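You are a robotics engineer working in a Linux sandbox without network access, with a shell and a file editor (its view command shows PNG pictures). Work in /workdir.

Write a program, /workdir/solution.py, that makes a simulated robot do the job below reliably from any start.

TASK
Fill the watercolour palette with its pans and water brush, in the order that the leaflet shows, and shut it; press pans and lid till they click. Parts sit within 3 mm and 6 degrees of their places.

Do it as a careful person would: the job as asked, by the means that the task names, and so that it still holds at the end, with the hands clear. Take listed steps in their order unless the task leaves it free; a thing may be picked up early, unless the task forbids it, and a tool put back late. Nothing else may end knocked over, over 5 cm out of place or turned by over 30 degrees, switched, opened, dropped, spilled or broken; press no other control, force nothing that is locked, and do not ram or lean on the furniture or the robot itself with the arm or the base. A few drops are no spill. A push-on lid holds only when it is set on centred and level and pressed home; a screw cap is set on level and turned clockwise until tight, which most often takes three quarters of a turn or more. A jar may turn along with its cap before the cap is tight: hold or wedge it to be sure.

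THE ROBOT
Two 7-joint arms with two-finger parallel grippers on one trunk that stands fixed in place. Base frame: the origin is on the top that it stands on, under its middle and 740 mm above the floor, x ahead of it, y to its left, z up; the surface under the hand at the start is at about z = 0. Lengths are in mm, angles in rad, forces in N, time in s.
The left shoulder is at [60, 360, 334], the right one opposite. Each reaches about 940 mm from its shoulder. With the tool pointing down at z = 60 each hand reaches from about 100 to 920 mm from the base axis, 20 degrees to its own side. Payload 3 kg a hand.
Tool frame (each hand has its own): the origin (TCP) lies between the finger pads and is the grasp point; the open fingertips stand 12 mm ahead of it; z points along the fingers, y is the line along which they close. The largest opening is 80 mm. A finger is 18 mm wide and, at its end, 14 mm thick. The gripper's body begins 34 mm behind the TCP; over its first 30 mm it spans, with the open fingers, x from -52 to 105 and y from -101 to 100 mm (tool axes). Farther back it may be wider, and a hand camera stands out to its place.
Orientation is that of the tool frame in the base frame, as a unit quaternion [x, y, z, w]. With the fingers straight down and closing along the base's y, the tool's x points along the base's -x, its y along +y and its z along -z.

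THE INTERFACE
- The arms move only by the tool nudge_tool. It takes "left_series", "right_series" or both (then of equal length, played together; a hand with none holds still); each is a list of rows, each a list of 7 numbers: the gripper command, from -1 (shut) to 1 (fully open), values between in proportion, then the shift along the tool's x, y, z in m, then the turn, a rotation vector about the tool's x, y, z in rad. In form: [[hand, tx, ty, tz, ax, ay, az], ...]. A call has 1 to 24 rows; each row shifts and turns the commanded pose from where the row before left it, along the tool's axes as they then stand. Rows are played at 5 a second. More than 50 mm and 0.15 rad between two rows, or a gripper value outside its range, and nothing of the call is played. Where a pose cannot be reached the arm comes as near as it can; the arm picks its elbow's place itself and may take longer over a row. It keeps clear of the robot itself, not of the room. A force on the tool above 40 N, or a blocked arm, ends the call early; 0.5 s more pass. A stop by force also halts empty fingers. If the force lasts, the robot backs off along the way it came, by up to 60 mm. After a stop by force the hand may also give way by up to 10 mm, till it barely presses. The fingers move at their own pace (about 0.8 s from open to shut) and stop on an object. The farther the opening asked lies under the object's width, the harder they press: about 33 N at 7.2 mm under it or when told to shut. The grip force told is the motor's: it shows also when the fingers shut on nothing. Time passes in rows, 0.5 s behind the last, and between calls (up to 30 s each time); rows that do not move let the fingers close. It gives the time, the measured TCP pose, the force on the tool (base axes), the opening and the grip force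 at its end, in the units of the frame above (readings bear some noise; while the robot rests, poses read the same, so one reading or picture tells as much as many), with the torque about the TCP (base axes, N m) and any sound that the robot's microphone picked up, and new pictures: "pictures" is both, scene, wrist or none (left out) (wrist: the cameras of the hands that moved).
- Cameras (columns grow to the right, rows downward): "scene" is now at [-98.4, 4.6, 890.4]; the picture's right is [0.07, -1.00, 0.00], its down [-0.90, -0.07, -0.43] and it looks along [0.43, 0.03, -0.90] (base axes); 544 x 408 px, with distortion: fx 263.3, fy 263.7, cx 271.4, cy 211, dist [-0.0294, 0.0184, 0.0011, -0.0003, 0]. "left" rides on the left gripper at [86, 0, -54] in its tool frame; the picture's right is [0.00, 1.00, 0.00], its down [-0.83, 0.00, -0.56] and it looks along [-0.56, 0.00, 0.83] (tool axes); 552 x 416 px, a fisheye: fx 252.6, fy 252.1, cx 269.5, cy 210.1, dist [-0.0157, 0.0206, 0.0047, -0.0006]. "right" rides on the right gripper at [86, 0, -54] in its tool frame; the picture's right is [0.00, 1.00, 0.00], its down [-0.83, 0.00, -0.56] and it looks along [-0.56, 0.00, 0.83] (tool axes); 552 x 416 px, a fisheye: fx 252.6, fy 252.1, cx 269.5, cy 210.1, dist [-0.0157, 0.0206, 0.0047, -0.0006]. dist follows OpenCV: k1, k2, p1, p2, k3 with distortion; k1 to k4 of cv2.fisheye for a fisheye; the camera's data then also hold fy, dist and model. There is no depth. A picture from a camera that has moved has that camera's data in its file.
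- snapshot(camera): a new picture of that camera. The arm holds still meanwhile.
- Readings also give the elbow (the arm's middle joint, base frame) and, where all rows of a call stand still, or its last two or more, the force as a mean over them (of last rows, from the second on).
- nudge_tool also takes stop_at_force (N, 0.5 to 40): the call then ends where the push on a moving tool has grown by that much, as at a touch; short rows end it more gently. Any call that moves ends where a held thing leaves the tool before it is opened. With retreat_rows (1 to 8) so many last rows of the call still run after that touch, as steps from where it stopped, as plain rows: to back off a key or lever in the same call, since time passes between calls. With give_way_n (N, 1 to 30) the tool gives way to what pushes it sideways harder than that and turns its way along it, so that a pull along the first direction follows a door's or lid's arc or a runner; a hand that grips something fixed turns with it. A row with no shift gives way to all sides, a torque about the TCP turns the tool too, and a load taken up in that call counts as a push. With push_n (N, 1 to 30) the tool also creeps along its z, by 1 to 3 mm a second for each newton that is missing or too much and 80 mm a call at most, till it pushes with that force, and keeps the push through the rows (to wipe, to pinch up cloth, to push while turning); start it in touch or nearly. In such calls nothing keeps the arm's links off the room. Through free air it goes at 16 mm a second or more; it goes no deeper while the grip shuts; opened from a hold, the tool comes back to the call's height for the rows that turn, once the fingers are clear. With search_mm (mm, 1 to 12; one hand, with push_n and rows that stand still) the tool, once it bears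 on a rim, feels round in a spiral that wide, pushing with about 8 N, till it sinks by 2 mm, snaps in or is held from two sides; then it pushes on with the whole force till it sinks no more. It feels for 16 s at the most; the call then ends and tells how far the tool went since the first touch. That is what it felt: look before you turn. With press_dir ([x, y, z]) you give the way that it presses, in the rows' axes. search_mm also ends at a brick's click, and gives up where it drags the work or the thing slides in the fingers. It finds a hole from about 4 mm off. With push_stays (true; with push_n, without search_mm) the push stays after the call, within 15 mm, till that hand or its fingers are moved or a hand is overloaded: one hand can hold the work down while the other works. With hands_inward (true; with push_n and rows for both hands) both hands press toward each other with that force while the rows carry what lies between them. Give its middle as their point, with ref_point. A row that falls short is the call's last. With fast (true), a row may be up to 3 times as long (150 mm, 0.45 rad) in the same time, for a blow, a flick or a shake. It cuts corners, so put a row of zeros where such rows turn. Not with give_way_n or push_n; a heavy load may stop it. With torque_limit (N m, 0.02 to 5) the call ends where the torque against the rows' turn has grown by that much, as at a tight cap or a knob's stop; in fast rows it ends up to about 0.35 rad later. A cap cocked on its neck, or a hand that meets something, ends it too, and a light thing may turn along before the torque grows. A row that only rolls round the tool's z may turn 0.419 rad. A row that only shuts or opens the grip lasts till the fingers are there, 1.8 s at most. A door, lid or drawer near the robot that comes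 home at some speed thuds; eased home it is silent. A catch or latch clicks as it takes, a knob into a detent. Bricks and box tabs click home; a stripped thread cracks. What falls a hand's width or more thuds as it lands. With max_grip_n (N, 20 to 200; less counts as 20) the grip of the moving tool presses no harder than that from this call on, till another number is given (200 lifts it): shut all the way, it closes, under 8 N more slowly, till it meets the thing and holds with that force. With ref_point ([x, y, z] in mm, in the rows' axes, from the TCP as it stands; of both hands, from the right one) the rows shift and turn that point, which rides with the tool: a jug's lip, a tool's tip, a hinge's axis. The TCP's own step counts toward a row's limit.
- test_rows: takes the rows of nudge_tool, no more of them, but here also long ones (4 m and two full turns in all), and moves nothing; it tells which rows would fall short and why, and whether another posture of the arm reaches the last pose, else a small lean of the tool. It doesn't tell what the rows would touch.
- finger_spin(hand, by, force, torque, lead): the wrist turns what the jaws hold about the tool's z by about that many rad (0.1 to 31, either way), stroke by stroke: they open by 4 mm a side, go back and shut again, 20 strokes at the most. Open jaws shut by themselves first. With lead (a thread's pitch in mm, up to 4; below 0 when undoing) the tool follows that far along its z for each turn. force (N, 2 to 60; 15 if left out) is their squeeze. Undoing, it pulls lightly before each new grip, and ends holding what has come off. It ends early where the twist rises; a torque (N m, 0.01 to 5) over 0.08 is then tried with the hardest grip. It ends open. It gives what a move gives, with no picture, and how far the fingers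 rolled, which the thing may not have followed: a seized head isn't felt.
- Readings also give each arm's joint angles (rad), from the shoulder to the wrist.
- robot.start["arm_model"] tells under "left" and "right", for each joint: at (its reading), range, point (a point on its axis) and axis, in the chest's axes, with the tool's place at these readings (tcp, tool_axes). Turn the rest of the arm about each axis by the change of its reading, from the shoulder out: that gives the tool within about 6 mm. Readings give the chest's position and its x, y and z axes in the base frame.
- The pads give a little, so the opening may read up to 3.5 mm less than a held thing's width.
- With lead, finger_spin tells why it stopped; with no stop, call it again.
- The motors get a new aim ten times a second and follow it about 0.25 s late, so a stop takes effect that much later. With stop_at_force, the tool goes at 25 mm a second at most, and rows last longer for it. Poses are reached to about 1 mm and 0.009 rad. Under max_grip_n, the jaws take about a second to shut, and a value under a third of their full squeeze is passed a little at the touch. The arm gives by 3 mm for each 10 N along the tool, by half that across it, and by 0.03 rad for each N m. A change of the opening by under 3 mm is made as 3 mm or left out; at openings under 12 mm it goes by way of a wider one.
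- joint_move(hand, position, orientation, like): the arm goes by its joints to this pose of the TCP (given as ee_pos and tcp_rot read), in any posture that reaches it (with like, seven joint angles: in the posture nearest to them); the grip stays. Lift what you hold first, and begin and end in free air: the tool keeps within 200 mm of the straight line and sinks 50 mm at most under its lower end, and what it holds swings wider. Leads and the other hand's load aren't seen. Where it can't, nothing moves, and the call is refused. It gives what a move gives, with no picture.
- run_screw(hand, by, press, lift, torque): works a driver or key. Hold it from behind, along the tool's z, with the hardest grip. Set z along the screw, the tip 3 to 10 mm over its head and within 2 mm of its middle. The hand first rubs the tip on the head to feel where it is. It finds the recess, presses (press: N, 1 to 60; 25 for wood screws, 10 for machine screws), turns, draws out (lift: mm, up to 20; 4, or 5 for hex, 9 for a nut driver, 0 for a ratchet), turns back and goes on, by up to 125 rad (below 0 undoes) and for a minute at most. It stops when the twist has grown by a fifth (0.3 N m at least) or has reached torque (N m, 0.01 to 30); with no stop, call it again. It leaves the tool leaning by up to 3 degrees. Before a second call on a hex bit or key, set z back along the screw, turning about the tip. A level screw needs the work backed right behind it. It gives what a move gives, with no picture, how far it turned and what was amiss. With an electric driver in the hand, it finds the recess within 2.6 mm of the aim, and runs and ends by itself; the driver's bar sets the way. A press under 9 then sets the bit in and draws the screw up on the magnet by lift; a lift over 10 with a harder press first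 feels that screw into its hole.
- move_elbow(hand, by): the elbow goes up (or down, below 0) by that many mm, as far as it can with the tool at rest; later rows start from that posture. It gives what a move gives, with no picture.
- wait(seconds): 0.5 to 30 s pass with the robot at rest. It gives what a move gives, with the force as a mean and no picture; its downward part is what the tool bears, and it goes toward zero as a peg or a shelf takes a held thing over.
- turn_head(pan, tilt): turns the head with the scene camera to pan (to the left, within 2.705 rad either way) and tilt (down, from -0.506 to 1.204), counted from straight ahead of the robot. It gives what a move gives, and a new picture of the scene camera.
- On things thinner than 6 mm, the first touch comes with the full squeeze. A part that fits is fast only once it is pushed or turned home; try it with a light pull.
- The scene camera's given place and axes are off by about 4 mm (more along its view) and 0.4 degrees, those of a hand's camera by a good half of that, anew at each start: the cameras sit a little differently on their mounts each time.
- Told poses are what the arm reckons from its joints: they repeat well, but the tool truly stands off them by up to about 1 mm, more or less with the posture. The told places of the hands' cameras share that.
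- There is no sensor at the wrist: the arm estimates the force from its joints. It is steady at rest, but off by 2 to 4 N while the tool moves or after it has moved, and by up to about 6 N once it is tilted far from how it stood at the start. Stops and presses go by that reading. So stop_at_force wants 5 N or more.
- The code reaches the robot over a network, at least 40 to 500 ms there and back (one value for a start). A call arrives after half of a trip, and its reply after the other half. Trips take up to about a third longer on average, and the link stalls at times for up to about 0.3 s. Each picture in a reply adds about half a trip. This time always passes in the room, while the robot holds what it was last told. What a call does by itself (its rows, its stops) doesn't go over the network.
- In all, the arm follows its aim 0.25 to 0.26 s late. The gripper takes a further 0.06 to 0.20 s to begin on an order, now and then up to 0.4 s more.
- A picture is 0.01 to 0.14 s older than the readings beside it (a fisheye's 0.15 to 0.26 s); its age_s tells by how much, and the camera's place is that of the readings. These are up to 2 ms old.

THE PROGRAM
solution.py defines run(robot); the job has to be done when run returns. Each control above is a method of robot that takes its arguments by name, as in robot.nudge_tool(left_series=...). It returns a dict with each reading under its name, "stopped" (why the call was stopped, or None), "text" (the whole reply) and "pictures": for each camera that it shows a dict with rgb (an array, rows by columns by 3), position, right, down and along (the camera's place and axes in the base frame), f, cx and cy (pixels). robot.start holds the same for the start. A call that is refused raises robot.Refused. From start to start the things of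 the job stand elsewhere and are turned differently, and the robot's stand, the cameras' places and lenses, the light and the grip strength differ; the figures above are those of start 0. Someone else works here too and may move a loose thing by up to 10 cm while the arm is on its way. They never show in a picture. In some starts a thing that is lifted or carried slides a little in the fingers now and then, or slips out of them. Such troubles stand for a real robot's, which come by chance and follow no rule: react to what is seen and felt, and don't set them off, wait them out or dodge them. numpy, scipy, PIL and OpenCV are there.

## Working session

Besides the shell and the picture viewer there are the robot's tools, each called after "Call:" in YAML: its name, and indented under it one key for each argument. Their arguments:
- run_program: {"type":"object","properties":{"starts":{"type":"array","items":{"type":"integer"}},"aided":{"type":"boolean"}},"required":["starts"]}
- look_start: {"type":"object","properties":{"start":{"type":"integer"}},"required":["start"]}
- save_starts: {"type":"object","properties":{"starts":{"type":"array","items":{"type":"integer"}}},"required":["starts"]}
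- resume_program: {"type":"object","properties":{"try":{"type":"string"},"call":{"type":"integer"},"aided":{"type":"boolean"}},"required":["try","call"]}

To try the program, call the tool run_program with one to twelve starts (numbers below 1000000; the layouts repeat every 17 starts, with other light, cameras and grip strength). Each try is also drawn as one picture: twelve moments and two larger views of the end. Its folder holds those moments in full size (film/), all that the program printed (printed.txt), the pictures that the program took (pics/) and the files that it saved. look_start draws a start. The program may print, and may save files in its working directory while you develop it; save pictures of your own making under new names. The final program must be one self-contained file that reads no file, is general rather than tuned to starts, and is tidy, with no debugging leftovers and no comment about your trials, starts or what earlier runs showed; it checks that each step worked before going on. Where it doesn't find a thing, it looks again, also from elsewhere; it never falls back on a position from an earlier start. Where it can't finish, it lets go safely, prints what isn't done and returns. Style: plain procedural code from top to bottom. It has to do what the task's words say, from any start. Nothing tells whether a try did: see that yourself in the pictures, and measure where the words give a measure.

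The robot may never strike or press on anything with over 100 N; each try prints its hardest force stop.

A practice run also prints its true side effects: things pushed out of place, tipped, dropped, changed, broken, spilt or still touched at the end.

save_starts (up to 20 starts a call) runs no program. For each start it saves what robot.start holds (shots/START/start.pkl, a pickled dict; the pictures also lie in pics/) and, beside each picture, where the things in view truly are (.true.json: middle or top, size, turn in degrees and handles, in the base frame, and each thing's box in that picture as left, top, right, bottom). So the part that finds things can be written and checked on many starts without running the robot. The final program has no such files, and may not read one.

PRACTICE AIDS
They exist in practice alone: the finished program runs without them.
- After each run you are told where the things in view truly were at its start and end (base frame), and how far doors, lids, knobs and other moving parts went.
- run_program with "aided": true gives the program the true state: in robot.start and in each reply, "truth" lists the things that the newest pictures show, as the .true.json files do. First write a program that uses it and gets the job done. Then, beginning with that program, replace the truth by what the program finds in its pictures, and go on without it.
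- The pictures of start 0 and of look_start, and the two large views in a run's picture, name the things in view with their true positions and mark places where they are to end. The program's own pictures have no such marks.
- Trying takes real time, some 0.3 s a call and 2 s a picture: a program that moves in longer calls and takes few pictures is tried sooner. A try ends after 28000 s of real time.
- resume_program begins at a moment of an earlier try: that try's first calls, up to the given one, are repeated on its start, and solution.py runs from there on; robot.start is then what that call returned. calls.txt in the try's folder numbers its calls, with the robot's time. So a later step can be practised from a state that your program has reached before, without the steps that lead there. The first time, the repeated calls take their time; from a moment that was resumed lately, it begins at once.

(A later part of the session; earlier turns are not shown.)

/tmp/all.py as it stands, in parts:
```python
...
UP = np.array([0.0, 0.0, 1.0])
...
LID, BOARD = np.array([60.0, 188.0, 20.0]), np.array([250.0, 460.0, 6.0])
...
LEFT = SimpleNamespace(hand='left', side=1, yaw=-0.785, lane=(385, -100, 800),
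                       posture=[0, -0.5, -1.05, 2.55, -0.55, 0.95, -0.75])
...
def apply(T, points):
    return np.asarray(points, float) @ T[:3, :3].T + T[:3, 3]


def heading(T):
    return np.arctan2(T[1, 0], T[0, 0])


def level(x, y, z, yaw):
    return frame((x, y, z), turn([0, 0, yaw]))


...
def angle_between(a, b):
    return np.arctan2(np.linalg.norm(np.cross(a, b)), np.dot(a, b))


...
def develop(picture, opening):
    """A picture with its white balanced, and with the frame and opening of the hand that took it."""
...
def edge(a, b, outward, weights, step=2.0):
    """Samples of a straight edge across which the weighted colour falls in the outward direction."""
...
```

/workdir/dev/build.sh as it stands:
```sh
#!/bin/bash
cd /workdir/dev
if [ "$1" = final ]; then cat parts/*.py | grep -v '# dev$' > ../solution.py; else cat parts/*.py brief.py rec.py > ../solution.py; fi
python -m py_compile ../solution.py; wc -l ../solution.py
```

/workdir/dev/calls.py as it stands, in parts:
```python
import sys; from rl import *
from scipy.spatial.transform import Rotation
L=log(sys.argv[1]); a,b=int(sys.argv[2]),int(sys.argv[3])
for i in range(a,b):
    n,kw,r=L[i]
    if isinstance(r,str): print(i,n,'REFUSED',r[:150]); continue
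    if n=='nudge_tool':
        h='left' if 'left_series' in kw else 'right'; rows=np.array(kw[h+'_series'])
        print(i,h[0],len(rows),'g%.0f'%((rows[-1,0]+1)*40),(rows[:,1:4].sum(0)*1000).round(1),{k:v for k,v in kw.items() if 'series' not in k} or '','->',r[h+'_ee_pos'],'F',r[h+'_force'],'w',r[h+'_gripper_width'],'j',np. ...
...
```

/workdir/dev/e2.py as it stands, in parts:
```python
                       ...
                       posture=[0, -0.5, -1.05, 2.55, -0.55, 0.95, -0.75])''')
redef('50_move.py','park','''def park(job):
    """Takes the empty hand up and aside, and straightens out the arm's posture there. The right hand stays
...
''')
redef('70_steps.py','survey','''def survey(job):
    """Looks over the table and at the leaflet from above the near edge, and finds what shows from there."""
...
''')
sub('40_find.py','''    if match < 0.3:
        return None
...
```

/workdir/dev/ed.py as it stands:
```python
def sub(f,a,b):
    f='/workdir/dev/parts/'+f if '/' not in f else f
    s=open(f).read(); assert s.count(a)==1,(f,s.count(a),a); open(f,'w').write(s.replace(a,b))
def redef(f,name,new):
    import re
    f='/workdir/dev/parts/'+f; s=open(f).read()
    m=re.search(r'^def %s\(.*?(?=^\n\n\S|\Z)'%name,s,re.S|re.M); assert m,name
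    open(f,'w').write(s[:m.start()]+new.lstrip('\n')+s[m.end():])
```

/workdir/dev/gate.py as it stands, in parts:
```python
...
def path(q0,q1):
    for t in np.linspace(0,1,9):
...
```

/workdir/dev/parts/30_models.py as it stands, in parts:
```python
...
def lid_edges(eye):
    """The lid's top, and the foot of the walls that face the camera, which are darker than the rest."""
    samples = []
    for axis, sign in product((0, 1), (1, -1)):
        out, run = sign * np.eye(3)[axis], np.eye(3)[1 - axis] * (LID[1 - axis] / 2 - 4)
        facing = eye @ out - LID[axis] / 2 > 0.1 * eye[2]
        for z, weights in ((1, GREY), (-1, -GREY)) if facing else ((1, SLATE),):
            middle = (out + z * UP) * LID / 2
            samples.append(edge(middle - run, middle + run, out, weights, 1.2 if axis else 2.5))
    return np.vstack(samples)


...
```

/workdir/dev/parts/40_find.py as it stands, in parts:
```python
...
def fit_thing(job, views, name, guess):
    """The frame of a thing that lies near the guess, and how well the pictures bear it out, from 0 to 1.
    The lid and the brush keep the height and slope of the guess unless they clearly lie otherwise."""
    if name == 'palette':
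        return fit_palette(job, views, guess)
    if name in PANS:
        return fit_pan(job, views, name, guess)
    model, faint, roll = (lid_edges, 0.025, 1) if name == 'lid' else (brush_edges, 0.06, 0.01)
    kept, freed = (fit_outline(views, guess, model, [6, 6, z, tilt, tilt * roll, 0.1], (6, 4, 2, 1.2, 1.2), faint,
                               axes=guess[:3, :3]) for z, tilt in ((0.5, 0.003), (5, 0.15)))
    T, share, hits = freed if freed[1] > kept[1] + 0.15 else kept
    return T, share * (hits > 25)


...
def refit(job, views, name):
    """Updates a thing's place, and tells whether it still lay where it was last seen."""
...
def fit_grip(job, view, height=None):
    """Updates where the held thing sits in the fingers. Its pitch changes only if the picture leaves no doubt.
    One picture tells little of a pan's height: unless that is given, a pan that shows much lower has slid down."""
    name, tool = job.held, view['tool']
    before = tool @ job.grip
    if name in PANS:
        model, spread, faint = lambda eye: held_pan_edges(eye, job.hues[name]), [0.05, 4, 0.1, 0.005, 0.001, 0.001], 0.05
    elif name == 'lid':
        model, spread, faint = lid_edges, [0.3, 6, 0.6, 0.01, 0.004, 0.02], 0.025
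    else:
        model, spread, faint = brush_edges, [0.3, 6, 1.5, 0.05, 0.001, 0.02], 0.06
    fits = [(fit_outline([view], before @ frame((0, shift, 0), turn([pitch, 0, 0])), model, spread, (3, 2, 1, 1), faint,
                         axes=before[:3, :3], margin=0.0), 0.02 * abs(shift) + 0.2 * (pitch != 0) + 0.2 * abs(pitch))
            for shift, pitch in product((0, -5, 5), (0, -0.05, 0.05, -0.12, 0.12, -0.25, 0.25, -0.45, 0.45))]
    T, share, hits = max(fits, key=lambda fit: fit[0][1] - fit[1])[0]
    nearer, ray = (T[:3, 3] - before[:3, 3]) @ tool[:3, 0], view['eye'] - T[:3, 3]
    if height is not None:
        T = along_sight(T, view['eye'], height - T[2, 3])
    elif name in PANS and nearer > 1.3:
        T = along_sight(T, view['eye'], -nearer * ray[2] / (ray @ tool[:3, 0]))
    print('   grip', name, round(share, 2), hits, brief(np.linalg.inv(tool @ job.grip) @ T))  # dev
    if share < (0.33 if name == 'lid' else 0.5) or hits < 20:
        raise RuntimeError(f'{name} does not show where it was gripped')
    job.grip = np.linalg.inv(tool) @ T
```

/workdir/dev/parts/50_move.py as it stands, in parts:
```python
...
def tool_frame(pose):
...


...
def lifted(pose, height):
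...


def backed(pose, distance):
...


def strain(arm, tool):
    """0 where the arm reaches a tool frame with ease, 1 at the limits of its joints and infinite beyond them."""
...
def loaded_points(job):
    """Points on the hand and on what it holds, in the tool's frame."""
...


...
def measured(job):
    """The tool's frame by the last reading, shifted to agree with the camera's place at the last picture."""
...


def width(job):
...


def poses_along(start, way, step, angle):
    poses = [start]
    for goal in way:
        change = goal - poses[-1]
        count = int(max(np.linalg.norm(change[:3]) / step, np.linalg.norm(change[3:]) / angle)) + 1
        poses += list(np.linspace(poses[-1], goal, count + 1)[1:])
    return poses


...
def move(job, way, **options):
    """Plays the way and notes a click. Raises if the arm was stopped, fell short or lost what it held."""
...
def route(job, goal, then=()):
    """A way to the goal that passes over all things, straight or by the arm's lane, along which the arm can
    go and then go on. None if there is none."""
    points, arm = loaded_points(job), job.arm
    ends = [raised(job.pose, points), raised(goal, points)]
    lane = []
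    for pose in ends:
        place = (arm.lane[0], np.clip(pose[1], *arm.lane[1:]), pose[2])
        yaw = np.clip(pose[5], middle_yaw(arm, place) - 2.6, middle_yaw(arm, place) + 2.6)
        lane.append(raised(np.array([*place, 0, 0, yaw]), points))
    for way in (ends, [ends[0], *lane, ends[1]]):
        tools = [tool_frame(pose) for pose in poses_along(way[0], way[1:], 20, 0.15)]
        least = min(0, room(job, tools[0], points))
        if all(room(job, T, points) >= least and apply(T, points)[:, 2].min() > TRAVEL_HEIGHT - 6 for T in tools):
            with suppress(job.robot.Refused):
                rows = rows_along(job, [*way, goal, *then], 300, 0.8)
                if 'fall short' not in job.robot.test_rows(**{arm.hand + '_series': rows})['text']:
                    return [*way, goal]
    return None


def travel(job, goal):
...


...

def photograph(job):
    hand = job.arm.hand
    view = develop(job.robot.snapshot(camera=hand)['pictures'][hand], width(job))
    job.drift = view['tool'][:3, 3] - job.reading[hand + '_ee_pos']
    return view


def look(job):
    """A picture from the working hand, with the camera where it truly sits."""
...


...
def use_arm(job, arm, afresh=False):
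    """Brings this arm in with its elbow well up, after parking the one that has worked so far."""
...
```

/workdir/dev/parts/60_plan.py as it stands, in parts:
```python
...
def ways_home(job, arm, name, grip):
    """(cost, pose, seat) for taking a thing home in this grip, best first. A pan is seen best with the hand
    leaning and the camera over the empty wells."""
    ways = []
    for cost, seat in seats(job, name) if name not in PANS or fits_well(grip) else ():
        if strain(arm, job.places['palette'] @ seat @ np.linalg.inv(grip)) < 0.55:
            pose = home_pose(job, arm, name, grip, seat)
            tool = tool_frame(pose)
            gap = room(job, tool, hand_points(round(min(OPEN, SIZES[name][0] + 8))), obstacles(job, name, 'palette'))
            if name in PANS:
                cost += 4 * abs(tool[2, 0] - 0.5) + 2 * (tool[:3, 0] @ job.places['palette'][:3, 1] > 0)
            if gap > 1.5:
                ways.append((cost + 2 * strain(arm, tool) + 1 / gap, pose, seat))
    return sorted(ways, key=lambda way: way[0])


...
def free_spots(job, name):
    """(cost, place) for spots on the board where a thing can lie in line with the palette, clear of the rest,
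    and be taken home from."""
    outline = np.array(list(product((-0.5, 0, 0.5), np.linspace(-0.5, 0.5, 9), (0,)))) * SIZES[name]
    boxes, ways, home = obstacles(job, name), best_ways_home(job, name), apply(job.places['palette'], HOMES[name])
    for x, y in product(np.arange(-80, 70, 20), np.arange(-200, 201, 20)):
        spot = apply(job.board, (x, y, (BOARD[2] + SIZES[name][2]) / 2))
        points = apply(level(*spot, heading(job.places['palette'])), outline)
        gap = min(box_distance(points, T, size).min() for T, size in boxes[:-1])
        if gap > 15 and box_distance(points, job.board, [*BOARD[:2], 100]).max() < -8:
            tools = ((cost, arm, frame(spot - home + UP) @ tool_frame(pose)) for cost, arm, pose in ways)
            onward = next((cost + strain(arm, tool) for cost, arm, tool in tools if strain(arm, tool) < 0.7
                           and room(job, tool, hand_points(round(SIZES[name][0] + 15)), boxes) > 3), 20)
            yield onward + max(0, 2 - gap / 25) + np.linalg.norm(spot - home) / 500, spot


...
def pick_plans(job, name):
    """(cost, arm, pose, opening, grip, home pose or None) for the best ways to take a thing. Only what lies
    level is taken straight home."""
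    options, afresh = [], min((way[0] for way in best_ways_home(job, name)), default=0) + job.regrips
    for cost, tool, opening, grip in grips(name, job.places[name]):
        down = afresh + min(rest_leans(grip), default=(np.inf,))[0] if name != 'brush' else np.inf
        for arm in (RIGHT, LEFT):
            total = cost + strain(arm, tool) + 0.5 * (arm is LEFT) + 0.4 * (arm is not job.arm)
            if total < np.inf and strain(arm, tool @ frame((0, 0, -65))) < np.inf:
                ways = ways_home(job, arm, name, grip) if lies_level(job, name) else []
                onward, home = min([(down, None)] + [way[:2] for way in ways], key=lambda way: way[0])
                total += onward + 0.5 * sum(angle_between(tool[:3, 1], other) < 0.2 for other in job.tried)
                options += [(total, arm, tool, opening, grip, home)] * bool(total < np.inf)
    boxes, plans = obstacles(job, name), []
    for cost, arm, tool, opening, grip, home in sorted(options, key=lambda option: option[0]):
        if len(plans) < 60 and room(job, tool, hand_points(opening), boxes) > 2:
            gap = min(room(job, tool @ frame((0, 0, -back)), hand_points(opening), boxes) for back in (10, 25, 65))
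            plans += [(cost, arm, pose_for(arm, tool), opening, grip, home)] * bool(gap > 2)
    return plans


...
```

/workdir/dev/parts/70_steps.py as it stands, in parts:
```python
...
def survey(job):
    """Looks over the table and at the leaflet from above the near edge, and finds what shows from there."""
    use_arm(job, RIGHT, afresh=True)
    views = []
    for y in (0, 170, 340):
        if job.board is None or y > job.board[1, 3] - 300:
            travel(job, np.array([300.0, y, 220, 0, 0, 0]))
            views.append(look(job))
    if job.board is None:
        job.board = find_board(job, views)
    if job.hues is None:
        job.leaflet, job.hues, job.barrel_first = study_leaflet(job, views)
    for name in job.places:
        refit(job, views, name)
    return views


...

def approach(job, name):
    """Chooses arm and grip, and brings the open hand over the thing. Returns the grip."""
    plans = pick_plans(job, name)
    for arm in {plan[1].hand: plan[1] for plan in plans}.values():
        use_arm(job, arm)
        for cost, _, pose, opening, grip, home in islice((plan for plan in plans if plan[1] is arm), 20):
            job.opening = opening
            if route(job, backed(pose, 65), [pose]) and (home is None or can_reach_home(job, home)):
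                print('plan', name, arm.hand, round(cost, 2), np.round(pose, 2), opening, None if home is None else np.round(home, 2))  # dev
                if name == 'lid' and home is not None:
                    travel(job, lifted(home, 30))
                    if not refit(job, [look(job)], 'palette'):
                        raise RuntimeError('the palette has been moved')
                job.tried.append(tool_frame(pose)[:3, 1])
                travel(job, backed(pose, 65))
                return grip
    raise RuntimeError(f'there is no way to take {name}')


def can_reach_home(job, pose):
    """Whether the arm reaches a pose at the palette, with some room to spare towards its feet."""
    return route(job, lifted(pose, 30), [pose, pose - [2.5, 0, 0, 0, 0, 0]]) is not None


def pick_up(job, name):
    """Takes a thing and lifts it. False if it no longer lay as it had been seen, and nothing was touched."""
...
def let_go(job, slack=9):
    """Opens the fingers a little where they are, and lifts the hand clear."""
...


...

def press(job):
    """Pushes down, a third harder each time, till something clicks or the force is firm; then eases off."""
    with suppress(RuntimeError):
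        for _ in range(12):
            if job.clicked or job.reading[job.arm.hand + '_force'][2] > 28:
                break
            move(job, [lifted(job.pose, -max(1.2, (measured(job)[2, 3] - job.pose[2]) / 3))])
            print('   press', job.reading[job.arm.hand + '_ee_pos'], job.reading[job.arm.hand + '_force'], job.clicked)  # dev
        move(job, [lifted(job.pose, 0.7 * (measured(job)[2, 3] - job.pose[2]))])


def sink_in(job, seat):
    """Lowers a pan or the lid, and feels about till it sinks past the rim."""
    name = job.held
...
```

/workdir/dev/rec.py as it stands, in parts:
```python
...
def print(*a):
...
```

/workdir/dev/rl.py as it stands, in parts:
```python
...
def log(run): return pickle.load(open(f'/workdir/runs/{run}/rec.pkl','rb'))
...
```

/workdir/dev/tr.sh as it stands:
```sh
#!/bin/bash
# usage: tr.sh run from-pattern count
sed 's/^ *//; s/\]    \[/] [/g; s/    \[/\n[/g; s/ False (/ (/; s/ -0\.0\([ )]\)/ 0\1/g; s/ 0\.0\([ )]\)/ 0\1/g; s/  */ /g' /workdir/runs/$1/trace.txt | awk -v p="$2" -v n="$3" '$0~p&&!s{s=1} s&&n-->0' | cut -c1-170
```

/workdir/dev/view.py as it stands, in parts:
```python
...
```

View /tmp/o.png

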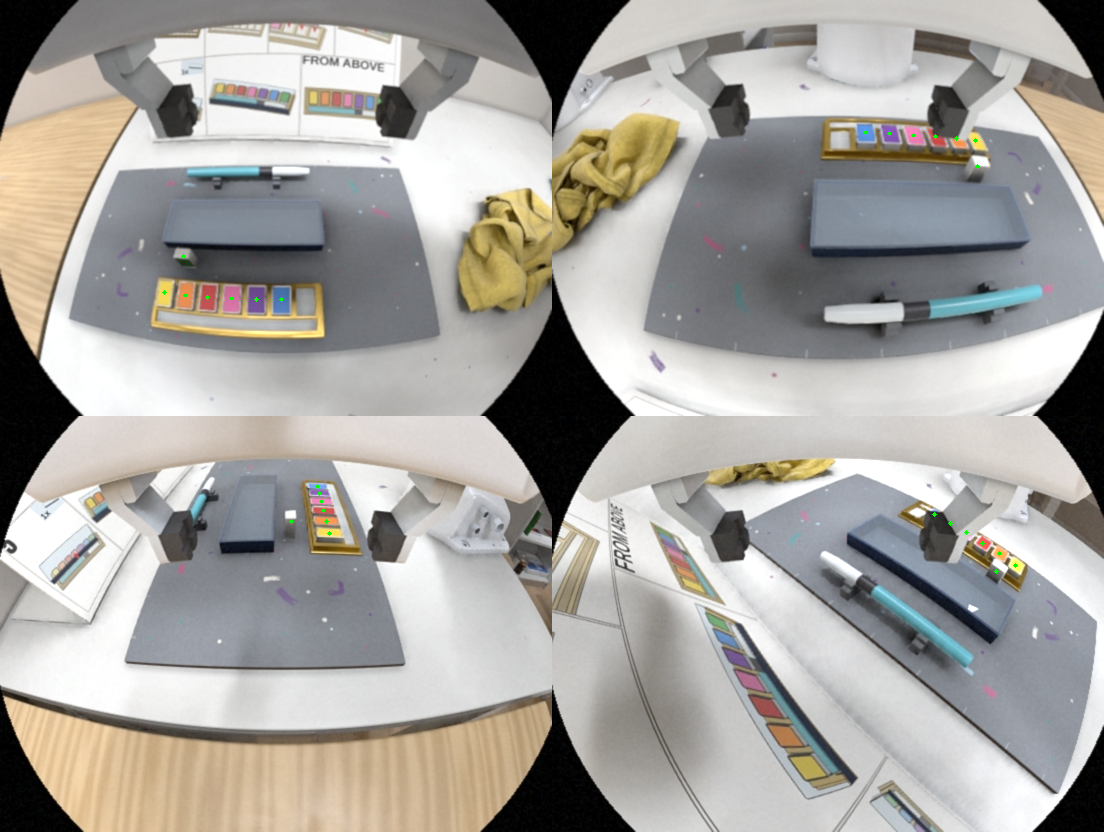

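```bash
cd /workdir/dev; cat > e3.py <<'E'
from ed import *
redef('50_move.py','photograph','''def photograph(job):
    """A picture from the working hand, taken once the arm has come to rest."""
    hand = job.arm.hand
    job.reading = job.robot.wait(seconds=0.6)
    view = develop(job.robot.snapshot(camera=hand)['pictures'][hand], width(job))
    job.drift = view['tool'][:3, 3] - job.reading[hand + '_ee_pos']
    return view
''')
sub('50_move.py','''    for way in (ends, [ends[0], *lane, ends[1]]):
        tools = [tool_frame(pose) for pose in poses_along(way[0], way[1:], 20, 0.15)]
        least''','''    ways = [(way, [tool_frame(pose) for pose in poses_along(way[0], way[1:], 20, 0.15)])
            for way in (ends, [ends[0], *lane, ends[1]])]
    for way, tools in sorted(ways, key=lambda way: sum(strain(arm, T) == np.inf for T in way[1])):
        least''')
sub('70_steps.py','''    for name in job.places:
        refit(job, views, name)
    return views''','''    for name, before in list(job.places.items()):
        if refit(job, views, name) and name == 'palette':
            job.places[name] = before
    return views''')
redef('70_steps.py','approach','''def approach(job, name):
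    """Chooses arm and grip, and brings the open hand over the thing. Returns the grip."""
    def alike(a, b):
        return b is not None and np.abs((a - b) / [3, 3, 9, 0.05, 0.05, 0.05]).max() < 1

    plans = pick_plans(job, name)
    while plans:
        cost, arm, pose, opening, grip, home = min(plans, key=lambda plan: plan[0] + 0.5 * (plan[1] is not job.arm))
        use_arm(job, arm)
        job.opening = opening
        if not route(job, backed(pose, 65), [pose]):
            plans = [plan for plan in plans if plan[1] is not arm or not alike(pose, plan[2])]
        elif home is not None and not can_reach_home(job, home):
            plans = [plan for plan in plans if plan[1] is not arm or not alike(home, plan[5])]
        else:
            print('plan', name, arm.hand, round(cost, 2), np.round(pose, 2), opening, None if home is None else np.round(home, 2))  # dev
            if name == 'lid' and home is not None:
                travel(job, lifted(home, 30))
                if not refit(job, [look(job)], 'palette'):
                    raise RuntimeError('the palette has been moved')
            job.tried.append(tool_frame(pose)[:3, 1])
            travel(job, backed(pose, 65))
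            return grip
    raise RuntimeError(f'there is no way to take {name}')
''')
sub('60_plan.py','''total = cost + strain(arm, tool) + 0.5 * (arm is LEFT) + 0.4 * (arm is not job.arm)''','''total = cost + strain(arm, tool) + 0.5 * (arm is LEFT)''')
sub('60_plan.py','len(plans) < 60','sum(plan[1] is arm for plan in plans) < 50')
sub('60_plan.py','+ 1 / gap, pose','+ 3 / gap, pose')
sub('60_plan.py','''yield onward + max(0, 2 - gap / 25) + np.linalg.norm(spot - home) / 500, spot''','''again = np.linalg.norm(spot - job.source[:3, 3]) < 30
            yield onward + again + max(0, 2 - gap / 25) + np.linalg.norm(spot - home) / 500, spot''')
redef('70_steps.py','recover','''def lower(job):
    """Lowers the held thing where it is, till it touches."""
    move(job, [lifted(job.pose, -apply(measured(job), loaded_points(job))[:, 2].min())], stop_at_force=8)


def recover(job):
    """After a mishap: sets down what the hand still holds, unless that has clicked home, and lifts the hand."""
    for step in (lift_hand, put_down, put_down, lower):
        with suppress(RuntimeError):
            if job.held and not job.clicked:
                step(job)
    with suppress(RuntimeError):
        let_go(job)
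''')
sub('30_models.py','''            middle = (out + z * UP) * LID / 2
            samples.append(edge(middle - run, middle + run, out, weights, 1.2 if axis else 2.5))''','''            middle = (out + z * UP) * LID / 2
            if not axis or angle_between(eye - middle, UP) < 1.2:
                samples.append(edge(middle - run, middle + run, out, weights, 1.2 if axis else 2.5))''')
sub('30_models.py','''"""The lid's top, and the foot of the walls that face the camera, which are darker than the rest."""''','''"""The lid's top, and the foot of the walls that face the camera, which are darker than the rest. An end that
    is seen at a grazing angle is left out."""''')
sub('40_find.py','''    kept, freed = (''','''    if angle_between(guess[:3, 2], UP) < 0.07:
        guess = level(*guess[:3, 3], heading(guess))
    kept, freed = (''')
sub('40_find.py','''The lid and the brush keep the height and slope of the guess unless they clearly lie otherwise."""''','''The lid and the brush keep the height of the guess, and lie level, unless they clearly lie otherwise."""''')
sub('40_find.py','lid_edges, [0.3, 6, 0.6,','lid_edges, [0.3, 0.5, 0.6,')
E
python3 e3.py; ./build.sh
```

```text
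1474 ../solution.py
```

Call:
run_program:
  starts: [5,8,9,12,13,15,16]
  aided: true

```text
start 5: the program ran to its end; ended at 607 s after 572 calls; force stops 0; side effects: none; picture: runs/020_start5/film.png
truly, at the start (base frame, mm): water brush middle [436.0, 390.0, 24.0], turned -180.0 degrees; watercolour pan middle [206.0, 193.0, 10.0], turned 67.0 degrees; watercolour pan middle [203.0, 552.0, 9.0], turned 22.0 degrees; watercolour pan middle [287.0, 213.0, 12.0], turned 153.0 degrees; watercolour pan middle [449.0, 511.0, 12.0], turned 148.0 degrees; watercolour pan middle [439.0, 212.0, 12.0], turned 83.0 degrees; watercolour pan middle [462.0, 572.0, 12.0], turned -15.0 degrees; watercolour pan middle [415.0, 562.0, 12.0], turned -131.0 degrees; palette lid middle [360.0, 390.0, 16.0], turned -90.0 degrees; small board middle [340.0, 390.0, 12.0], turned -90.0 degrees; watercolour palette middle [260.0, 390.0, 11.0], turned -90.0 degrees; pocket palette leaflet middle [600.0, 311.0, 133.0], turned -93.0 degrees; yellow t-shirt middle [310.0, -48.0, 18.0], its own corners (two of the hem, then the upper outer ends) [[355.0, 16.0, 1.0], [324.0, 77.0, 2.0], [250.0, 6.0, 44.0], [391.0, 22.0, 16.0]], the middle of its top edge [319.0, -133.0, 34.0], 29% lying open
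truly, at the end (base frame, mm): water brush middle [245.0, 395.0, 18.0], turned 180.0 degrees; watercolour pan middle [269.0, 444.0, 18.0], turned 90.0 degrees; watercolour pan middle [269.0, 419.0, 18.0], turned -90.0 degrees; watercolour pan middle [269.0, 394.0, 18.0], turned 90.0 degrees; watercolour pan middle [269.0, 369.0, 18.0], turned 90.0 degrees; watercolour pan middle [269.0, 344.0, 18.0], turned -90.0 degrees; watercolour pan middle [269.0, 319.0, 18.0], turned -90.0 degrees; palette lid middle [261.0, 394.0, 19.0], turned -90.0 degrees; watercolour palette middle [261.0, 394.0, 11.0], turned -90.0 degrees; small board middle [340.0, 391.0, 12.0], turned -90.0 degrees; pocket palette leaflet middle [600.0, 311.0, 133.0], turned -93.0 degrees; yellow t-shirt middle [310.0, -48.0, 18.0], its own corners (two of the hem, then the upper outer ends) [[355.0, 16.0, 1.0], [324.0, 77.0, 2.0], [250.0, 6.0, 44.0], [391.0, 22.0, 16.0]], the middle of its top edge [319.0, -133.0, 34.0], 29% lying open
The palette is filled and shut.

start 8: the program ran to its end; ended at 435 s after 409 calls; force stops 0; side effects: none; picture: runs/020_start8/film.png
truly, at the start (base frame, mm): water brush middle [386.0, 140.0, 24.0], turned -180.0 degrees; watercolour pan middle [188.0, -47.0, 12.0], turned 27.0 degrees; watercolour pan middle [327.0, 13.0, 12.0], turned 180.0 degrees; watercolour pan middle [238.0, 303.0, 12.0], turned 11.0 degrees; watercolour pan middle [296.0, 295.0, 12.0], turned -23.0 degrees; watercolour pan middle [381.0, -17.0, 12.0], turned 56.0 degrees; watercolour pan middle [203.0, 265.0, 12.0], turned -175.0 degrees; watercolour pan middle [402.0, 288.0, 12.0], turned 111.0 degrees; palette lid middle [310.0, 140.0, 16.0],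 turned -90.0 degrees; pocket palette leaflet middle [582.0, 82.0, 133.0], turned -90.0 degrees; small board middle [290.0, 140.0, 12.0], turned -90.0 degrees; watercolour palette middle [210.0, 140.0, 11.0], turned -90.0 degrees
truly, at the end (base frame, mm): water brush middle [194.0, 144.0, 18.0], turned 180.0 degrees; watercolour pan middle [219.0, 218.0, 18.0], turned 90.0 degrees; watercolour pan middle [219.0, 193.0, 18.0], turned 90.0 degrees; watercolour pan middle [219.0, 168.0, 18.0], turned 90.0 degrees; watercolour pan middle [219.0, 143.0, 18.0], turned 90.0 degrees; watercolour pan middle [219.0, 118.0, 18.0], turned 90.0 degrees; watercolour pan middle [219.0, 93.0, 18.0], turned -90.0 degrees; watercolour pan middle [219.0, 68.0, 18.0], turned 90.0 degrees; palette lid middle [211.0, 143.0, 19.0], turned -90.0 degrees; watercolour palette middle [211.0, 143.0, 11.0], turned -90.0 degrees; small board middle [290.0, 141.0, 12.0], turned -90.0 degrees; pocket palette leaflet middle [582.0, 82.0, 133.0], turned -90.0 degrees; yellow t-shirt middle [260.0, -298.0, 18.0], its own corners (two of the hem, then the upper outer ends) [[305.0, -234.0, 1.0], [274.0, -174.0, 2.0], [200.0, -244.0, 44.0], [341.0, -228.0, 16.0]], the middle of its top edge [268.0, -383.0, 34.0], 29% lying open
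The palette is filled and shut.

start 9: the program ran to its end; ended at 594 s after 527 calls; force stops 0; side effects: none; picture: runs/020_start9/film.png
truly, at the start (base frame, mm): water brush middle [436.0, 240.0, 24.0], turned -180.0 degrees; watercolour pan middle [220.0, 41.0, 12.0], turned -45.0 degrees; watercolour pan middle [463.0, 382.0, 12.0], turned 113.0 degrees; watercolour pan middle [281.0, 80.0, 12.0], turned 143.0 degrees; watercolour pan middle [349.0, 466.0, 12.0], turned -176.0 degrees; watercolour pan middle [460.0, 105.0, 12.0], turned 86.0 degrees; watercolour pan middle [346.0, 389.0, 12.0], turned 37.0 degrees; watercolour pan middle [379.0, 103.0, 12.0], turned 68.0 degrees; palette lid middle [360.0, 240.0, 16.0], turned -90.0 degrees; pocket palette leaflet middle [620.0, 181.0, 133.0], turned -87.0 degrees; small board middle [340.0, 240.0, 12.0], turned -90.0 degrees; watercolour palette middle [260.0, 240.0, 11.0], turned -90.0 degrees
truly, at the end (base frame, mm): water brush middle [245.0, 244.0, 18.0], turned 180.0 degrees; watercolour pan middle [270.0, 318.0, 18.0], turned -90.0 degrees; watercolour pan middle [270.0, 293.0, 18.0], turned 90.0 degrees; watercolour pan middle [270.0, 268.0, 18.0], turned 90.0 degrees; watercolour pan middle [270.0, 243.0, 18.0], turned 90.0 degrees; watercolour pan middle [270.0, 218.0, 18.0], turned 90.0 degrees; watercolour pan middle [270.0, 193.0, 18.0], turned 90.0 degrees; watercolour pan middle [270.0, 169.0, 18.0], turned 89.0 degrees; palette lid middle [262.0, 243.0, 19.0], turned -90.0 degrees; watercolour palette middle [262.0, 243.0, 11.0], turned -90.0 degrees; small board middle [341.0, 241.0, 12.0], turned -90.0 degrees; pocket palette leaflet middle [620.0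, 181.0, 133.0], turned -87.0 degrees; yellow t-shirt middle [310.0, -198.0, 18.0], its own corners (two of the hem, then the upper outer ends) [[355.0, -134.0, 1.0], [324.0, -74.0, 2.0], [250.0, -144.0, 44.0], [391.0, -128.0, 16.0]], the middle of its top edge [318.0, -283.0, 34.0], 29% lying open
pan 6: it slipped out of the fingers; looking again
lid: it slipped out of the fingers; looking again
The palette is filled and shut.

start 12: the program ran to its end; ended at 533 s after 461 calls; force stops 0; side effects: none; picture: runs/020_start12/film.png
truly, at the start (base frame, mm): water brush middle [436.0, 190.0, 24.0], turned -180.0 degrees; watercolour pan middle [321.0, 21.0, 12.0], turned -32.0 degrees; watercolour pan middle [426.0, 329.0, 12.0], turned -131.0 degrees; watercolour pan middle [373.0, 40.0, 12.0], turned -96.0 degrees; watercolour pan middle [308.0, 423.0, 11.0], turned -164.0 degrees; watercolour pan middle [382.0, 337.0, 12.0], turned 178.0 degrees; watercolour pan middle [269.0, 347.0, 12.0], turned 81.0 degrees; watercolour pan middle [242.0, 419.0, 12.0], turned -35.0 degrees; palette lid middle [360.0, 190.0, 16.0], turned -90.0 degrees; pocket palette leaflet middle [620.0, 108.0, 133.0], turned -92.0 degrees; small board middle [340.0, 190.0, 12.0], turned -90.0 degrees
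truly, at the end (base frame, mm): water brush middle [245.0, 194.0, 18.0], turned -180.0 degrees; watercolour pan middle [269.0, 269.0, 18.0], turned -90.0 degrees; watercolour pan middle [269.0, 244.0, 18.0], turned 90.0 degrees; watercolour pan middle [269.0, 219.0, 18.0], turned -90.0 degrees; watercolour pan middle [269.0, 194.0, 18.0], turned 90.0 degrees; watercolour pan middle [269.0, 169.0, 18.0], turned 91.0 degrees; watercolour pan middle [270.0, 144.0, 18.0], turned -90.0 degrees; watercolour pan middle [270.0, 119.0, 18.0], turned 90.0 degrees; palette lid middle [261.0, 193.0, 19.0], turned -90.0 degrees; watercolour palette middle [261.0, 193.0, 11.0], turned -90.0 degrees; small board middle [340.0, 191.0, 12.0], turned -90.0 degrees; pocket palette leaflet middle [620.0, 108.0, 133.0], turned -92.0 degrees; yellow t-shirt middle [310.0, -248.0, 18.0], its own corners (two of the hem, then the upper outer ends) [[355.0, -184.0, 1.0], [324.0, -123.0, 2.0], [250.0, -194.0, 44.0], [391.0, -178.0, 16.0]], the middle of its top edge [319.0, -333.0, 34.0], 29% lying open
pan 7: it slipped out of the fingers; looking again
The palette is filled and shut.

start 13: the program ran to its end; ended at 468 s after 439 calls; force stops 0; side effects: none; picture: runs/020_start13/film.png
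truly, at the start (base frame, mm): water brush middle [386.0, 140.0, 24.0], turned -180.0 degrees; watercolour pan middle [207.0, -22.0, 12.0], turned 83.0 degrees; watercolour pan middle [426.0, 271.0, 6.0], turned -3.0 degrees; watercolour pan middle [234.0, -79.0, 12.0], turned 101.0 degrees; watercolour pan middle [327.0, 257.0, 12.0], turned 90.0 degrees; watercolour pan middle [318.0, -64.0, 12.0], turned 95.0 degrees; watercolour pan middle [333.0, 306.0, 12.0], turned 77.0 degrees; watercolour pan middle [155.0, 161.0, 6.0], turned -179.0 degrees; palette lid middle [310.0, 140.0, 16.0], turned -90.0 degrees; pocket palette leaflet middle [558.0, 104.0, 133.0], turned -88.0 degrees; small board middle [290.0, 140.0, 12.0], turned -90.0 degrees; watercolour palette middle [210.0, 140.0, 11.0], turned -90.0 degrees
truly, at the end (base frame, mm): water brush middle [195.0, 145.0, 18.0], turned -180.0 degrees; watercolour pan middle [219.0, 218.0, 18.0], turned 91.0 degrees; watercolour pan middle [219.0, 193.0, 18.0], turned 91.0 degrees; watercolour pan middle [219.0, 168.0, 18.0], turned 91.0 degrees; watercolour pan middle [220.0, 143.0, 18.0], turned 91.0 degrees; watercolour pan middle [220.0, 118.0, 18.0], turned 91.0 degrees; watercolour pan middle [220.0, 93.0, 18.0], turned -89.0 degrees; watercolour pan middle [220.0, 68.0, 18.0], turned -89.0 degrees; palette lid middle [212.0, 143.0, 19.0], turned -89.0 degrees; watercolour palette middle [212.0, 143.0, 11.0], turned -89.0 degrees; small board middle [290.0, 141.0, 12.0], turned -90.0 degrees; pocket palette leaflet middle [558.0, 104.0, 133.0], turned -88.0 degrees; yellow t-shirt middle [260.0, -298.0, 18.0], its own corners (two of the hem, then the upper outer ends) [[305.0, -234.0, 1.0], [274.0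, -174.0, 2.0], [200.0, -244.0, 44.0], [341.0, -228.0, 16.0]], the middle of its top edge [269.0, -383.0, 34.0], 29% lying open
The palette is filled and shut.

start 15: the program ran to its end; ended at 530 s after 480 calls; force stops 0; side effects: none; picture: runs/020_start15/film.png
truly, at the start (base frame, mm): water brush middle [436.0, 190.0, 24.0], turned -180.0 degrees; watercolour pan middle [283.0, 57.0, 12.0], turned 113.0 degrees; watercolour pan middle [386.0, 372.0, 12.0], turned -78.0 degrees; watercolour pan middle [295.0, -51.0, 9.0], turned -132.0 degrees; watercolour pan middle [445.0, 309.0, 12.0], turned -107.0 degrees; watercolour pan middle [476.0, 45.0, 9.0], turned -97.0 degrees; watercolour pan middle [283.0, 336.0, 12.0], turned 99.0 degrees; watercolour pan middle [445.0, 363.0, 12.0], turned -73.0 degrees; palette lid middle [360.0, 190.0, 16.0], turned -90.0 degrees; pocket palette leaflet middle [604.0, 219.0, 133.0], turned -90.0 degrees; small board middle [340.0, 190.0, 12.0], turned -90.0 degrees; watercolour palette middle [260.0, 190.0, 11.0], turned -90.0 degrees
truly, at the end (base frame, mm): water brush middle [243.0, 195.0, 18.0], turned -180.0 degrees; watercolour pan middle [269.0, 269.0, 18.0], turned 90.0 degrees; watercolour pan middle [269.0, 244.0, 18.0], turned -90.0 degrees; watercolour pan middle [269.0, 219.0, 18.0], turned -90.0 degrees; watercolour pan middle [269.0, 194.0, 18.0], turned -90.0 degrees; watercolour pan middle [269.0, 169.0, 18.0], turned -91.0 degrees; watercolour pan middle [269.0, 144.0, 18.0], turned 90.0 degrees; watercolour pan middle [269.0, 119.0, 18.0], turned -90.0 degrees; palette lid middle [261.0, 194.0, 19.0], turned -90.0 degrees; watercolour palette middle [261.0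, 194.0, 11.0], turned -90.0 degrees; small board middle [340.0, 191.0, 12.0], turned -90.0 degrees; pocket palette leaflet middle [604.0, 219.0, 133.0], turned -90.0 degrees; yellow t-shirt middle [310.0, -248.0, 18.0], its own corners (two of the hem, then the upper outer ends) [[355.0, -184.0, 1.0], [324.0, -123.0, 2.0], [250.0, -194.0, 44.0], [391.0, -178.0, 16.0]], the middle of its top edge [319.0, -333.0, 34.0], 29% lying open
The palette is filled and shut.

start 16: the program ran to its end; ended at 543 s after 490 calls; force stops 0; side effects: none; picture: runs/020_start16/film.png
truly, at the start (base frame, mm): water brush middle [436.0, 290.0, 24.0], turned -180.0 degrees; watercolour pan middle [362.0, 52.0, 10.0], turned 126.0 degrees; watercolour pan middle [287.0, 473.0, 12.0], turned -93.0 degrees; watercolour pan middle [219.0, 68.0, 12.0], turned -60.0 degrees; watercolour pan middle [368.0, 487.0, 12.0], turned 160.0 degrees; watercolour pan middle [264.0, 162.0, 12.0], turned 21.0 degrees; watercolour pan middle [204.0, 507.0, 9.0], turned 145.0 degrees; watercolour pan middle [394.0, 422.0, 12.0], turned -88.0 degrees; palette lid middle [360.0, 290.0, 16.0], turned -90.0 degrees; pocket palette leaflet middle [602.0, 276.0, 133.0], turned -96.0 degrees; small board middle [340.0, 290.0, 12.0], turned -90.0 degrees; watercolour palette middle [260.0, 290.0, 11.0], turned -90.0 degrees
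truly, at the end (base frame, mm): water brush middle [244.0, 294.0, 18.0], turned -180.0 degrees; watercolour pan middle [269.0, 369.0, 18.0], turned 90.0 degrees; watercolour pan middle [269.0, 344.0, 18.0], turned 90.0 degrees; watercolour pan middle [269.0, 319.0, 18.0], turned -90.0 degrees; watercolour pan middle [269.0, 294.0, 18.0], turned 90.0 degrees; watercolour pan middle [269.0, 269.0, 18.0], turned -90.0 degrees; watercolour pan middle [269.0, 244.0, 18.0], turned 90.0 degrees; watercolour pan middle [269.0, 219.0, 18.0], turned -90.0 degrees; palette lid middle [261.0, 294.0, 19.0], turned -90.0 degrees; watercolour palette middle [261.0, 294.0, 11.0], turned -90.0 degrees; small board middle [340.0, 291.0, 12.0], turned -90.0 degrees; pocket palette leaflet middle [602.0, 276.0, 133.0], turned -96.0 degrees; yellow t-shirt middle [310.0, -148.0, 18.0], its own corners (two of the hem, then the upper outer ends) [[355.0, -84.0, 1.0], [324.0, -24.0, 2.0], [250.0, -94.0, 44.0], [391.0, -78.0, 16.0]], the middle of its top edge [318.0, -233.0, 34.0], 29% lying open
The palette is filled and shut.
```

```bash
cd /workdir/dev; ./tr.sh 020_start15 'DONE pan 2' 48 | grep -v 'grip pan\|plan\|held\|refit pan' | cut -c1-150; grep -n 'DONE pan 3' -B12 ../runs/020_start15/trace.txt | grep -o 'call [0-9]*'
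```

```text
DONE pan 2 138.0
refit palette 0.76 (260.8 191.7 11.2 | 0.1 0.2 yaw -0.4)
refit palette 0.76 (260.9 191.7 11.2 | 0.3 0.1 yaw -0.4)
sink (0, 0, 0) [-0.305 0.114 0.862 -0.003 -0.001 0. ] [0.2, 0.0, 0.8] press [268.0, 217.7, 33.3] [-0.2, -0.6, 2.9] False
press [268.1, 217.9, 33.3] [-0.5, -1.7, 5.5] False
press [268.2, 218.0, 33.2] [-1.1, -3.3, 8.5] False
press [268.2, 218.1, 33.1] [-1.4, -4.5, 11.1] False
press [268.3, 218.1, 33.1] [-2.1, -3.2, 12.5] False
press [268.3, 217.9, 32.3] [-0.5, -4.6, 14.6] True
[pic 29 call 181] refit palette 0.72 (260.9 192.0 11.4 | 0.1 0.2 yaw -0.3)
sits pan 3 (-0.2 -0.1 0.4 | -0.1 -0.2 yaw 179.8)
DONE pan 3 200.2
refit palette 0.75 (260.7 192.0 10.8 | 0.1 0.1 yaw -0.4)
refit palette 0.73 (261.1 192.0 11.2 | 0 0.1 yaw -0.4)
sink (0, 0, 0) [-0.332 -0.019 1.539 0.002 -0.001 -0.006] [-0.4, -1.7, 1.1] press [268.1, 193.4, 33.5] [-0.4, -1.9, 2.0] False
press [268.2, 193.7, 33.5] [-0.6, -2.8, 4.4] False
press [268.4, 193.7, 33.2] [-1.7, -6.1, 9.9] False
press [268.4, 193.8, 33.1] [-2.0, -7.3, 12.7] False
press [268.4, 193.8, 33.1] [-0.9, -4.6, 13.5] False
press [268.4, 193.7, 32.3] [-2.9, -10.1, 18.4] True
[pic 38 call 239] refit palette 0.75 (261.0 192.4 11.5 | 0.1 0.1 yaw -0.4)
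sits pan 4 (-0.0 -0.1 0.5 | -0.1 -0.1 yaw 179.8)
DONE pan 4 266.8
call 163
call 181
```

```bash
cd /workdir/dev; python3 calls.py 020_start15 221 239 | cut -c1-150; python3 - <<'E'
from rl import *
for run in ('020_start15','020_start13','020_start5'):
  L=log(run); last=None; out=[]
  for i,(n,kw,r) in enumerate(L):
    if isinstance(r,str) or not r.get('truth'): continue
    p=[tuple(t['centre'][:2]) for t in r['truth'] if t['name']=='watercolour palette']
    if p and p[0]!=last: last=p[0]; out.append((i,)+last)
  print(run,out)
E
for r in 020_start15 020_start13 020_start5; do sed 's/^ *//' ../runs/$r/trace.txt | grep -o 'refit palette [0-9.]* False ([0-9.]* [0-9.]*\|DONE [a-z]* [0-9]\|plan [a-z]* [0-9]* *[lr]' | awk '/DONE/{printf "%s | ", p; next} /plan/{a=$NF;next} {p=a" "$5" "$6}'; echo; done
```

```text
221 snapshot 
222 r 1 g0 [-1.2 -0.6  2.8] {'stop_at_force': 15} -> [268.6, 193.5, 39.3] F [-0.7, -0.2, -1.4] w 29.2 j   
223 r 1 g0 [ 0.4  0.3 -0.1]  -> [268.4, 193.3, 39.0] F [-0.7, 0.0, -1.6] w 29.2 j   
224 r 1 g0 [-0.5  0.1  1. ]  -> [268.8, 193.3, 37.9] F [-0.6, -0.5, -1.1] w 29.2 j   
225 r 1 g0 [-2.5  0.4  4.5]  -> [268.0, 193.2, 33.6] F [-0.4, -1.7, 1.1] w 29.2 j   
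226 r 1 g0 [-0.6  0.   1. ]  -> [268.1, 193.4, 33.5] F [-0.4, -1.9, 2.0] w 29.2 j   
227 r 1 g0 [-0.6  0.   1. ]  -> [268.2, 193.7, 33.5] F [-0.6, -2.8, 4.4] w 29.2 j   
228 r 1 g0 [-0.6  0.   1. ]  -> [268.4, 193.7, 33.2] F [-1.7, -6.1, 9.9] w 29.2 j   
229 r 1 g0 [-0.6  0.   1. ]  -> [268.4, 193.8, 33.1] F [-2.0, -7.3, 12.7] w 29.2 j   
230 r 1 g0 [-0.7  0.   1.2]  -> [268.4, 193.8, 33.1] F [-0.9, -4.6, 13.5] w 29.2 j   
231 r 1 g0 [-0.9  0.   1.6]  -> [268.4, 193.7, 32.3] F [-2.9, -10.1, 18.4] w 29.2 j   SNAP
232 r 1 g0 [ 2.3 -0.  -4.1]  -> [268.4, 193.7, 32.4] F [-0.9, -3.9, 5.6] w 29.2 j   
233 r 1 g38 [ 0.  0. -0.]  -> [268.4, 193.7, 32.3] F [-0.1, -1.0, -0.7] w 38.2 j   
234 r 2 g38 [ 19.8  -0.  -34.9]  -> [268.0, 193.0, 69.7] F [-1.1, -0.4, -1.4] w 38.2 j   
235 test_rows 
236 test_rows 
237 r 3 g80 [-2.1 -0.   2. ]  -> [267.5, 194.1, 67.5] F [-1.1, -0.4, -0.1] w 79.8 j   
238 wait 
020_start15 [(0, 260.0, 190.0), (56, 260.0, 191.0), (170, 260.0, 192.0), (288, 261.0, 193.0), (396, 261.0, 194.0)]
020_start13 [(0, 210.0, 140.0), (53, 210.0, 141.0), (126, 210.0, 142.0), (162, 211.0, 142.0), (167, 211.0, 143.0), (224, 211.0, 142.0), (302, 212.0, 143.0)]
020_start5 [(0, 260.0, 390.0), (270, 260.0, 391.0), (334, 260.0, 392.0), (462, 261.0, 392.0), (466, 261.0, 393.0), (557, 261.0, 394.0)]
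r (260.5 191.1 | r (260.4 191.5 | r (260.9 192.0 | r (261.0 192.4 | r (261.6 192.8 | r (261.5 193.1 | r (262.1 193.8 | r (261.4 193.2 | r (261.5 193.0 | 
r (210.1 140.0 | r (210.4 140.5 | r (210.5 141.2 | r (210.8 142.1 | r (211.3 142.0 | r (211.4 142.3 | r (211.4 142.6 | r (211.8 141.9 | r (211.5 142.3 | 
l (259.4 391.8 | l (259.4 392.0 | l (259.4 392.3 | r (259.6 391.4 | r (259.6 391.6 | r (259.8 391.9 | r (259.8 392.9 | r (260.3 392.9 | r (259.8 393.9 | 
```

```bash
cd /workdir/dev; cat > e4.py <<'E'
from ed import *
redef('70_steps.py','press','''def press(job):
    """Pushes down, a third harder each time, till something clicks or the force is firm; then eases off.
    The hand gives way to the side meanwhile, so as not to drag the palette."""
    start, first = job.pose, force(job)
    with suppress(RuntimeError):
        for _ in range(12):
            if job.clicked or force(job)[2] > 28:
                break
            depth = max(1.2, (measured(job)[2, 3] - job.pose[2]) / 3)
            move(job, [job.pose + np.r_[0.12 * (force(job) - first)[:2], -depth, 0, 0, 0]])
            print('   press', job.reading[job.arm.hand + '_ee_pos'], force(job), job.clicked)  # dev
        move(job, [0.3 * job.pose + 0.7 * np.r_[start[:2], measured(job)[2, 3], start[3:]]])
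''')
sub('50_move.py','''def poses_along(''','''def force(job):
    return np.array(job.reading[job.arm.hand + '_force'])


def poses_along(''')
E
python3 e4.py; ./build.sh; cat > sm.py <<'E'
import sys,re,glob,os
for d in sorted(sum([glob.glob('/workdir/runs/'+a) for a in sys.argv[1:]],[])):
    if not os.path.exists(d+'/trace.txt'): continue
    t=open(d+'/trace.txt').read()
    out=[]
    for seg in re.split(r'DONE .*\n',t):
        ev=''
        for m in re.finditer(r'plan \w+ ?\d? (l|r)|held |down |sink \([^)]*\) \[([^\]]*)\]|lookout|looking again|fingertips|press \[[^\]]*\] \[([^\]]*)\] True|sits',seg):
            s=m.group(0)
            ev+= m.group(1) if s.startswith('plan') else '' if s=='held ' else 'v' if s=='down ' else ' s%.1f'%float(m.group(2).split()[2]) if s.startswith('sink') else 'o' if s=='lookout' else '!' if s=='looking again' else 'F' if s=='fingertips' else '' if s=='sits' else ' c%.0f'%float(m.group(3).replace(',',' ').split()[2])
        out.append(ev)
    print(os.path.basename(d),'|'.join(out))
E
python3 sm.py '020*'
```

```text
1481 ../solution.py
020_start12 r s2.1 c19|r s1.4 c22|r s1.0 c21|lllvr s1.2 c23|r s1.3 c17|r s1.5 c17|r!rvr s2.2 c19|r|r s3.4 c9|
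020_start13 r s2.4 c23|r s1.9 c19|r s1.0 c17|r s1.4 c17|r s1.5 c17rvr s1.4 c18|r s1.7 c21|r s1.7 c16|r|r s5.8 s6.0 s6.1 s5.9 s3.3 c8|
020_start15 r s1.8 c17|rvr s1.3 c14|rvr s0.9 c15|rvr s1.5 c18|rvr s1.3 c18|r s1.6 c18|lvr s1.5 c18|r|r s3.8 c9|
020_start16 rvr s2.0 c19|rvr s2.0 c22|r s1.5 c20|lvr s1.7 c23|r s1.6 c20|lllvr s1.4 c13|l s1.5 c15|r|r s3.5 c16|
020_start5 rvl s0.9 c19|llvlvl s0.8 c24|l s0.5 c19|llvr s1.7 c20|rvr s1.6 c18|lvr s1.2 c19|lvr s1.2 c21|r|rr s5.2F|
020_start8 r s1.5 c21|rvr s1.7 c18|r s1.7 c18|r s2.0 c20|r s1.1 c16|rvr s1.1 c17|r s1.8 c17|r|r s3.5 c10|
020_start9 r s1.6 c16|lvr s1.7 c19|r s1.5 c20|lvr s1.5 c16|rvr s1.1F|r!r s1.5 c19|r s1.8|r|r!r s3.7 c10|
```

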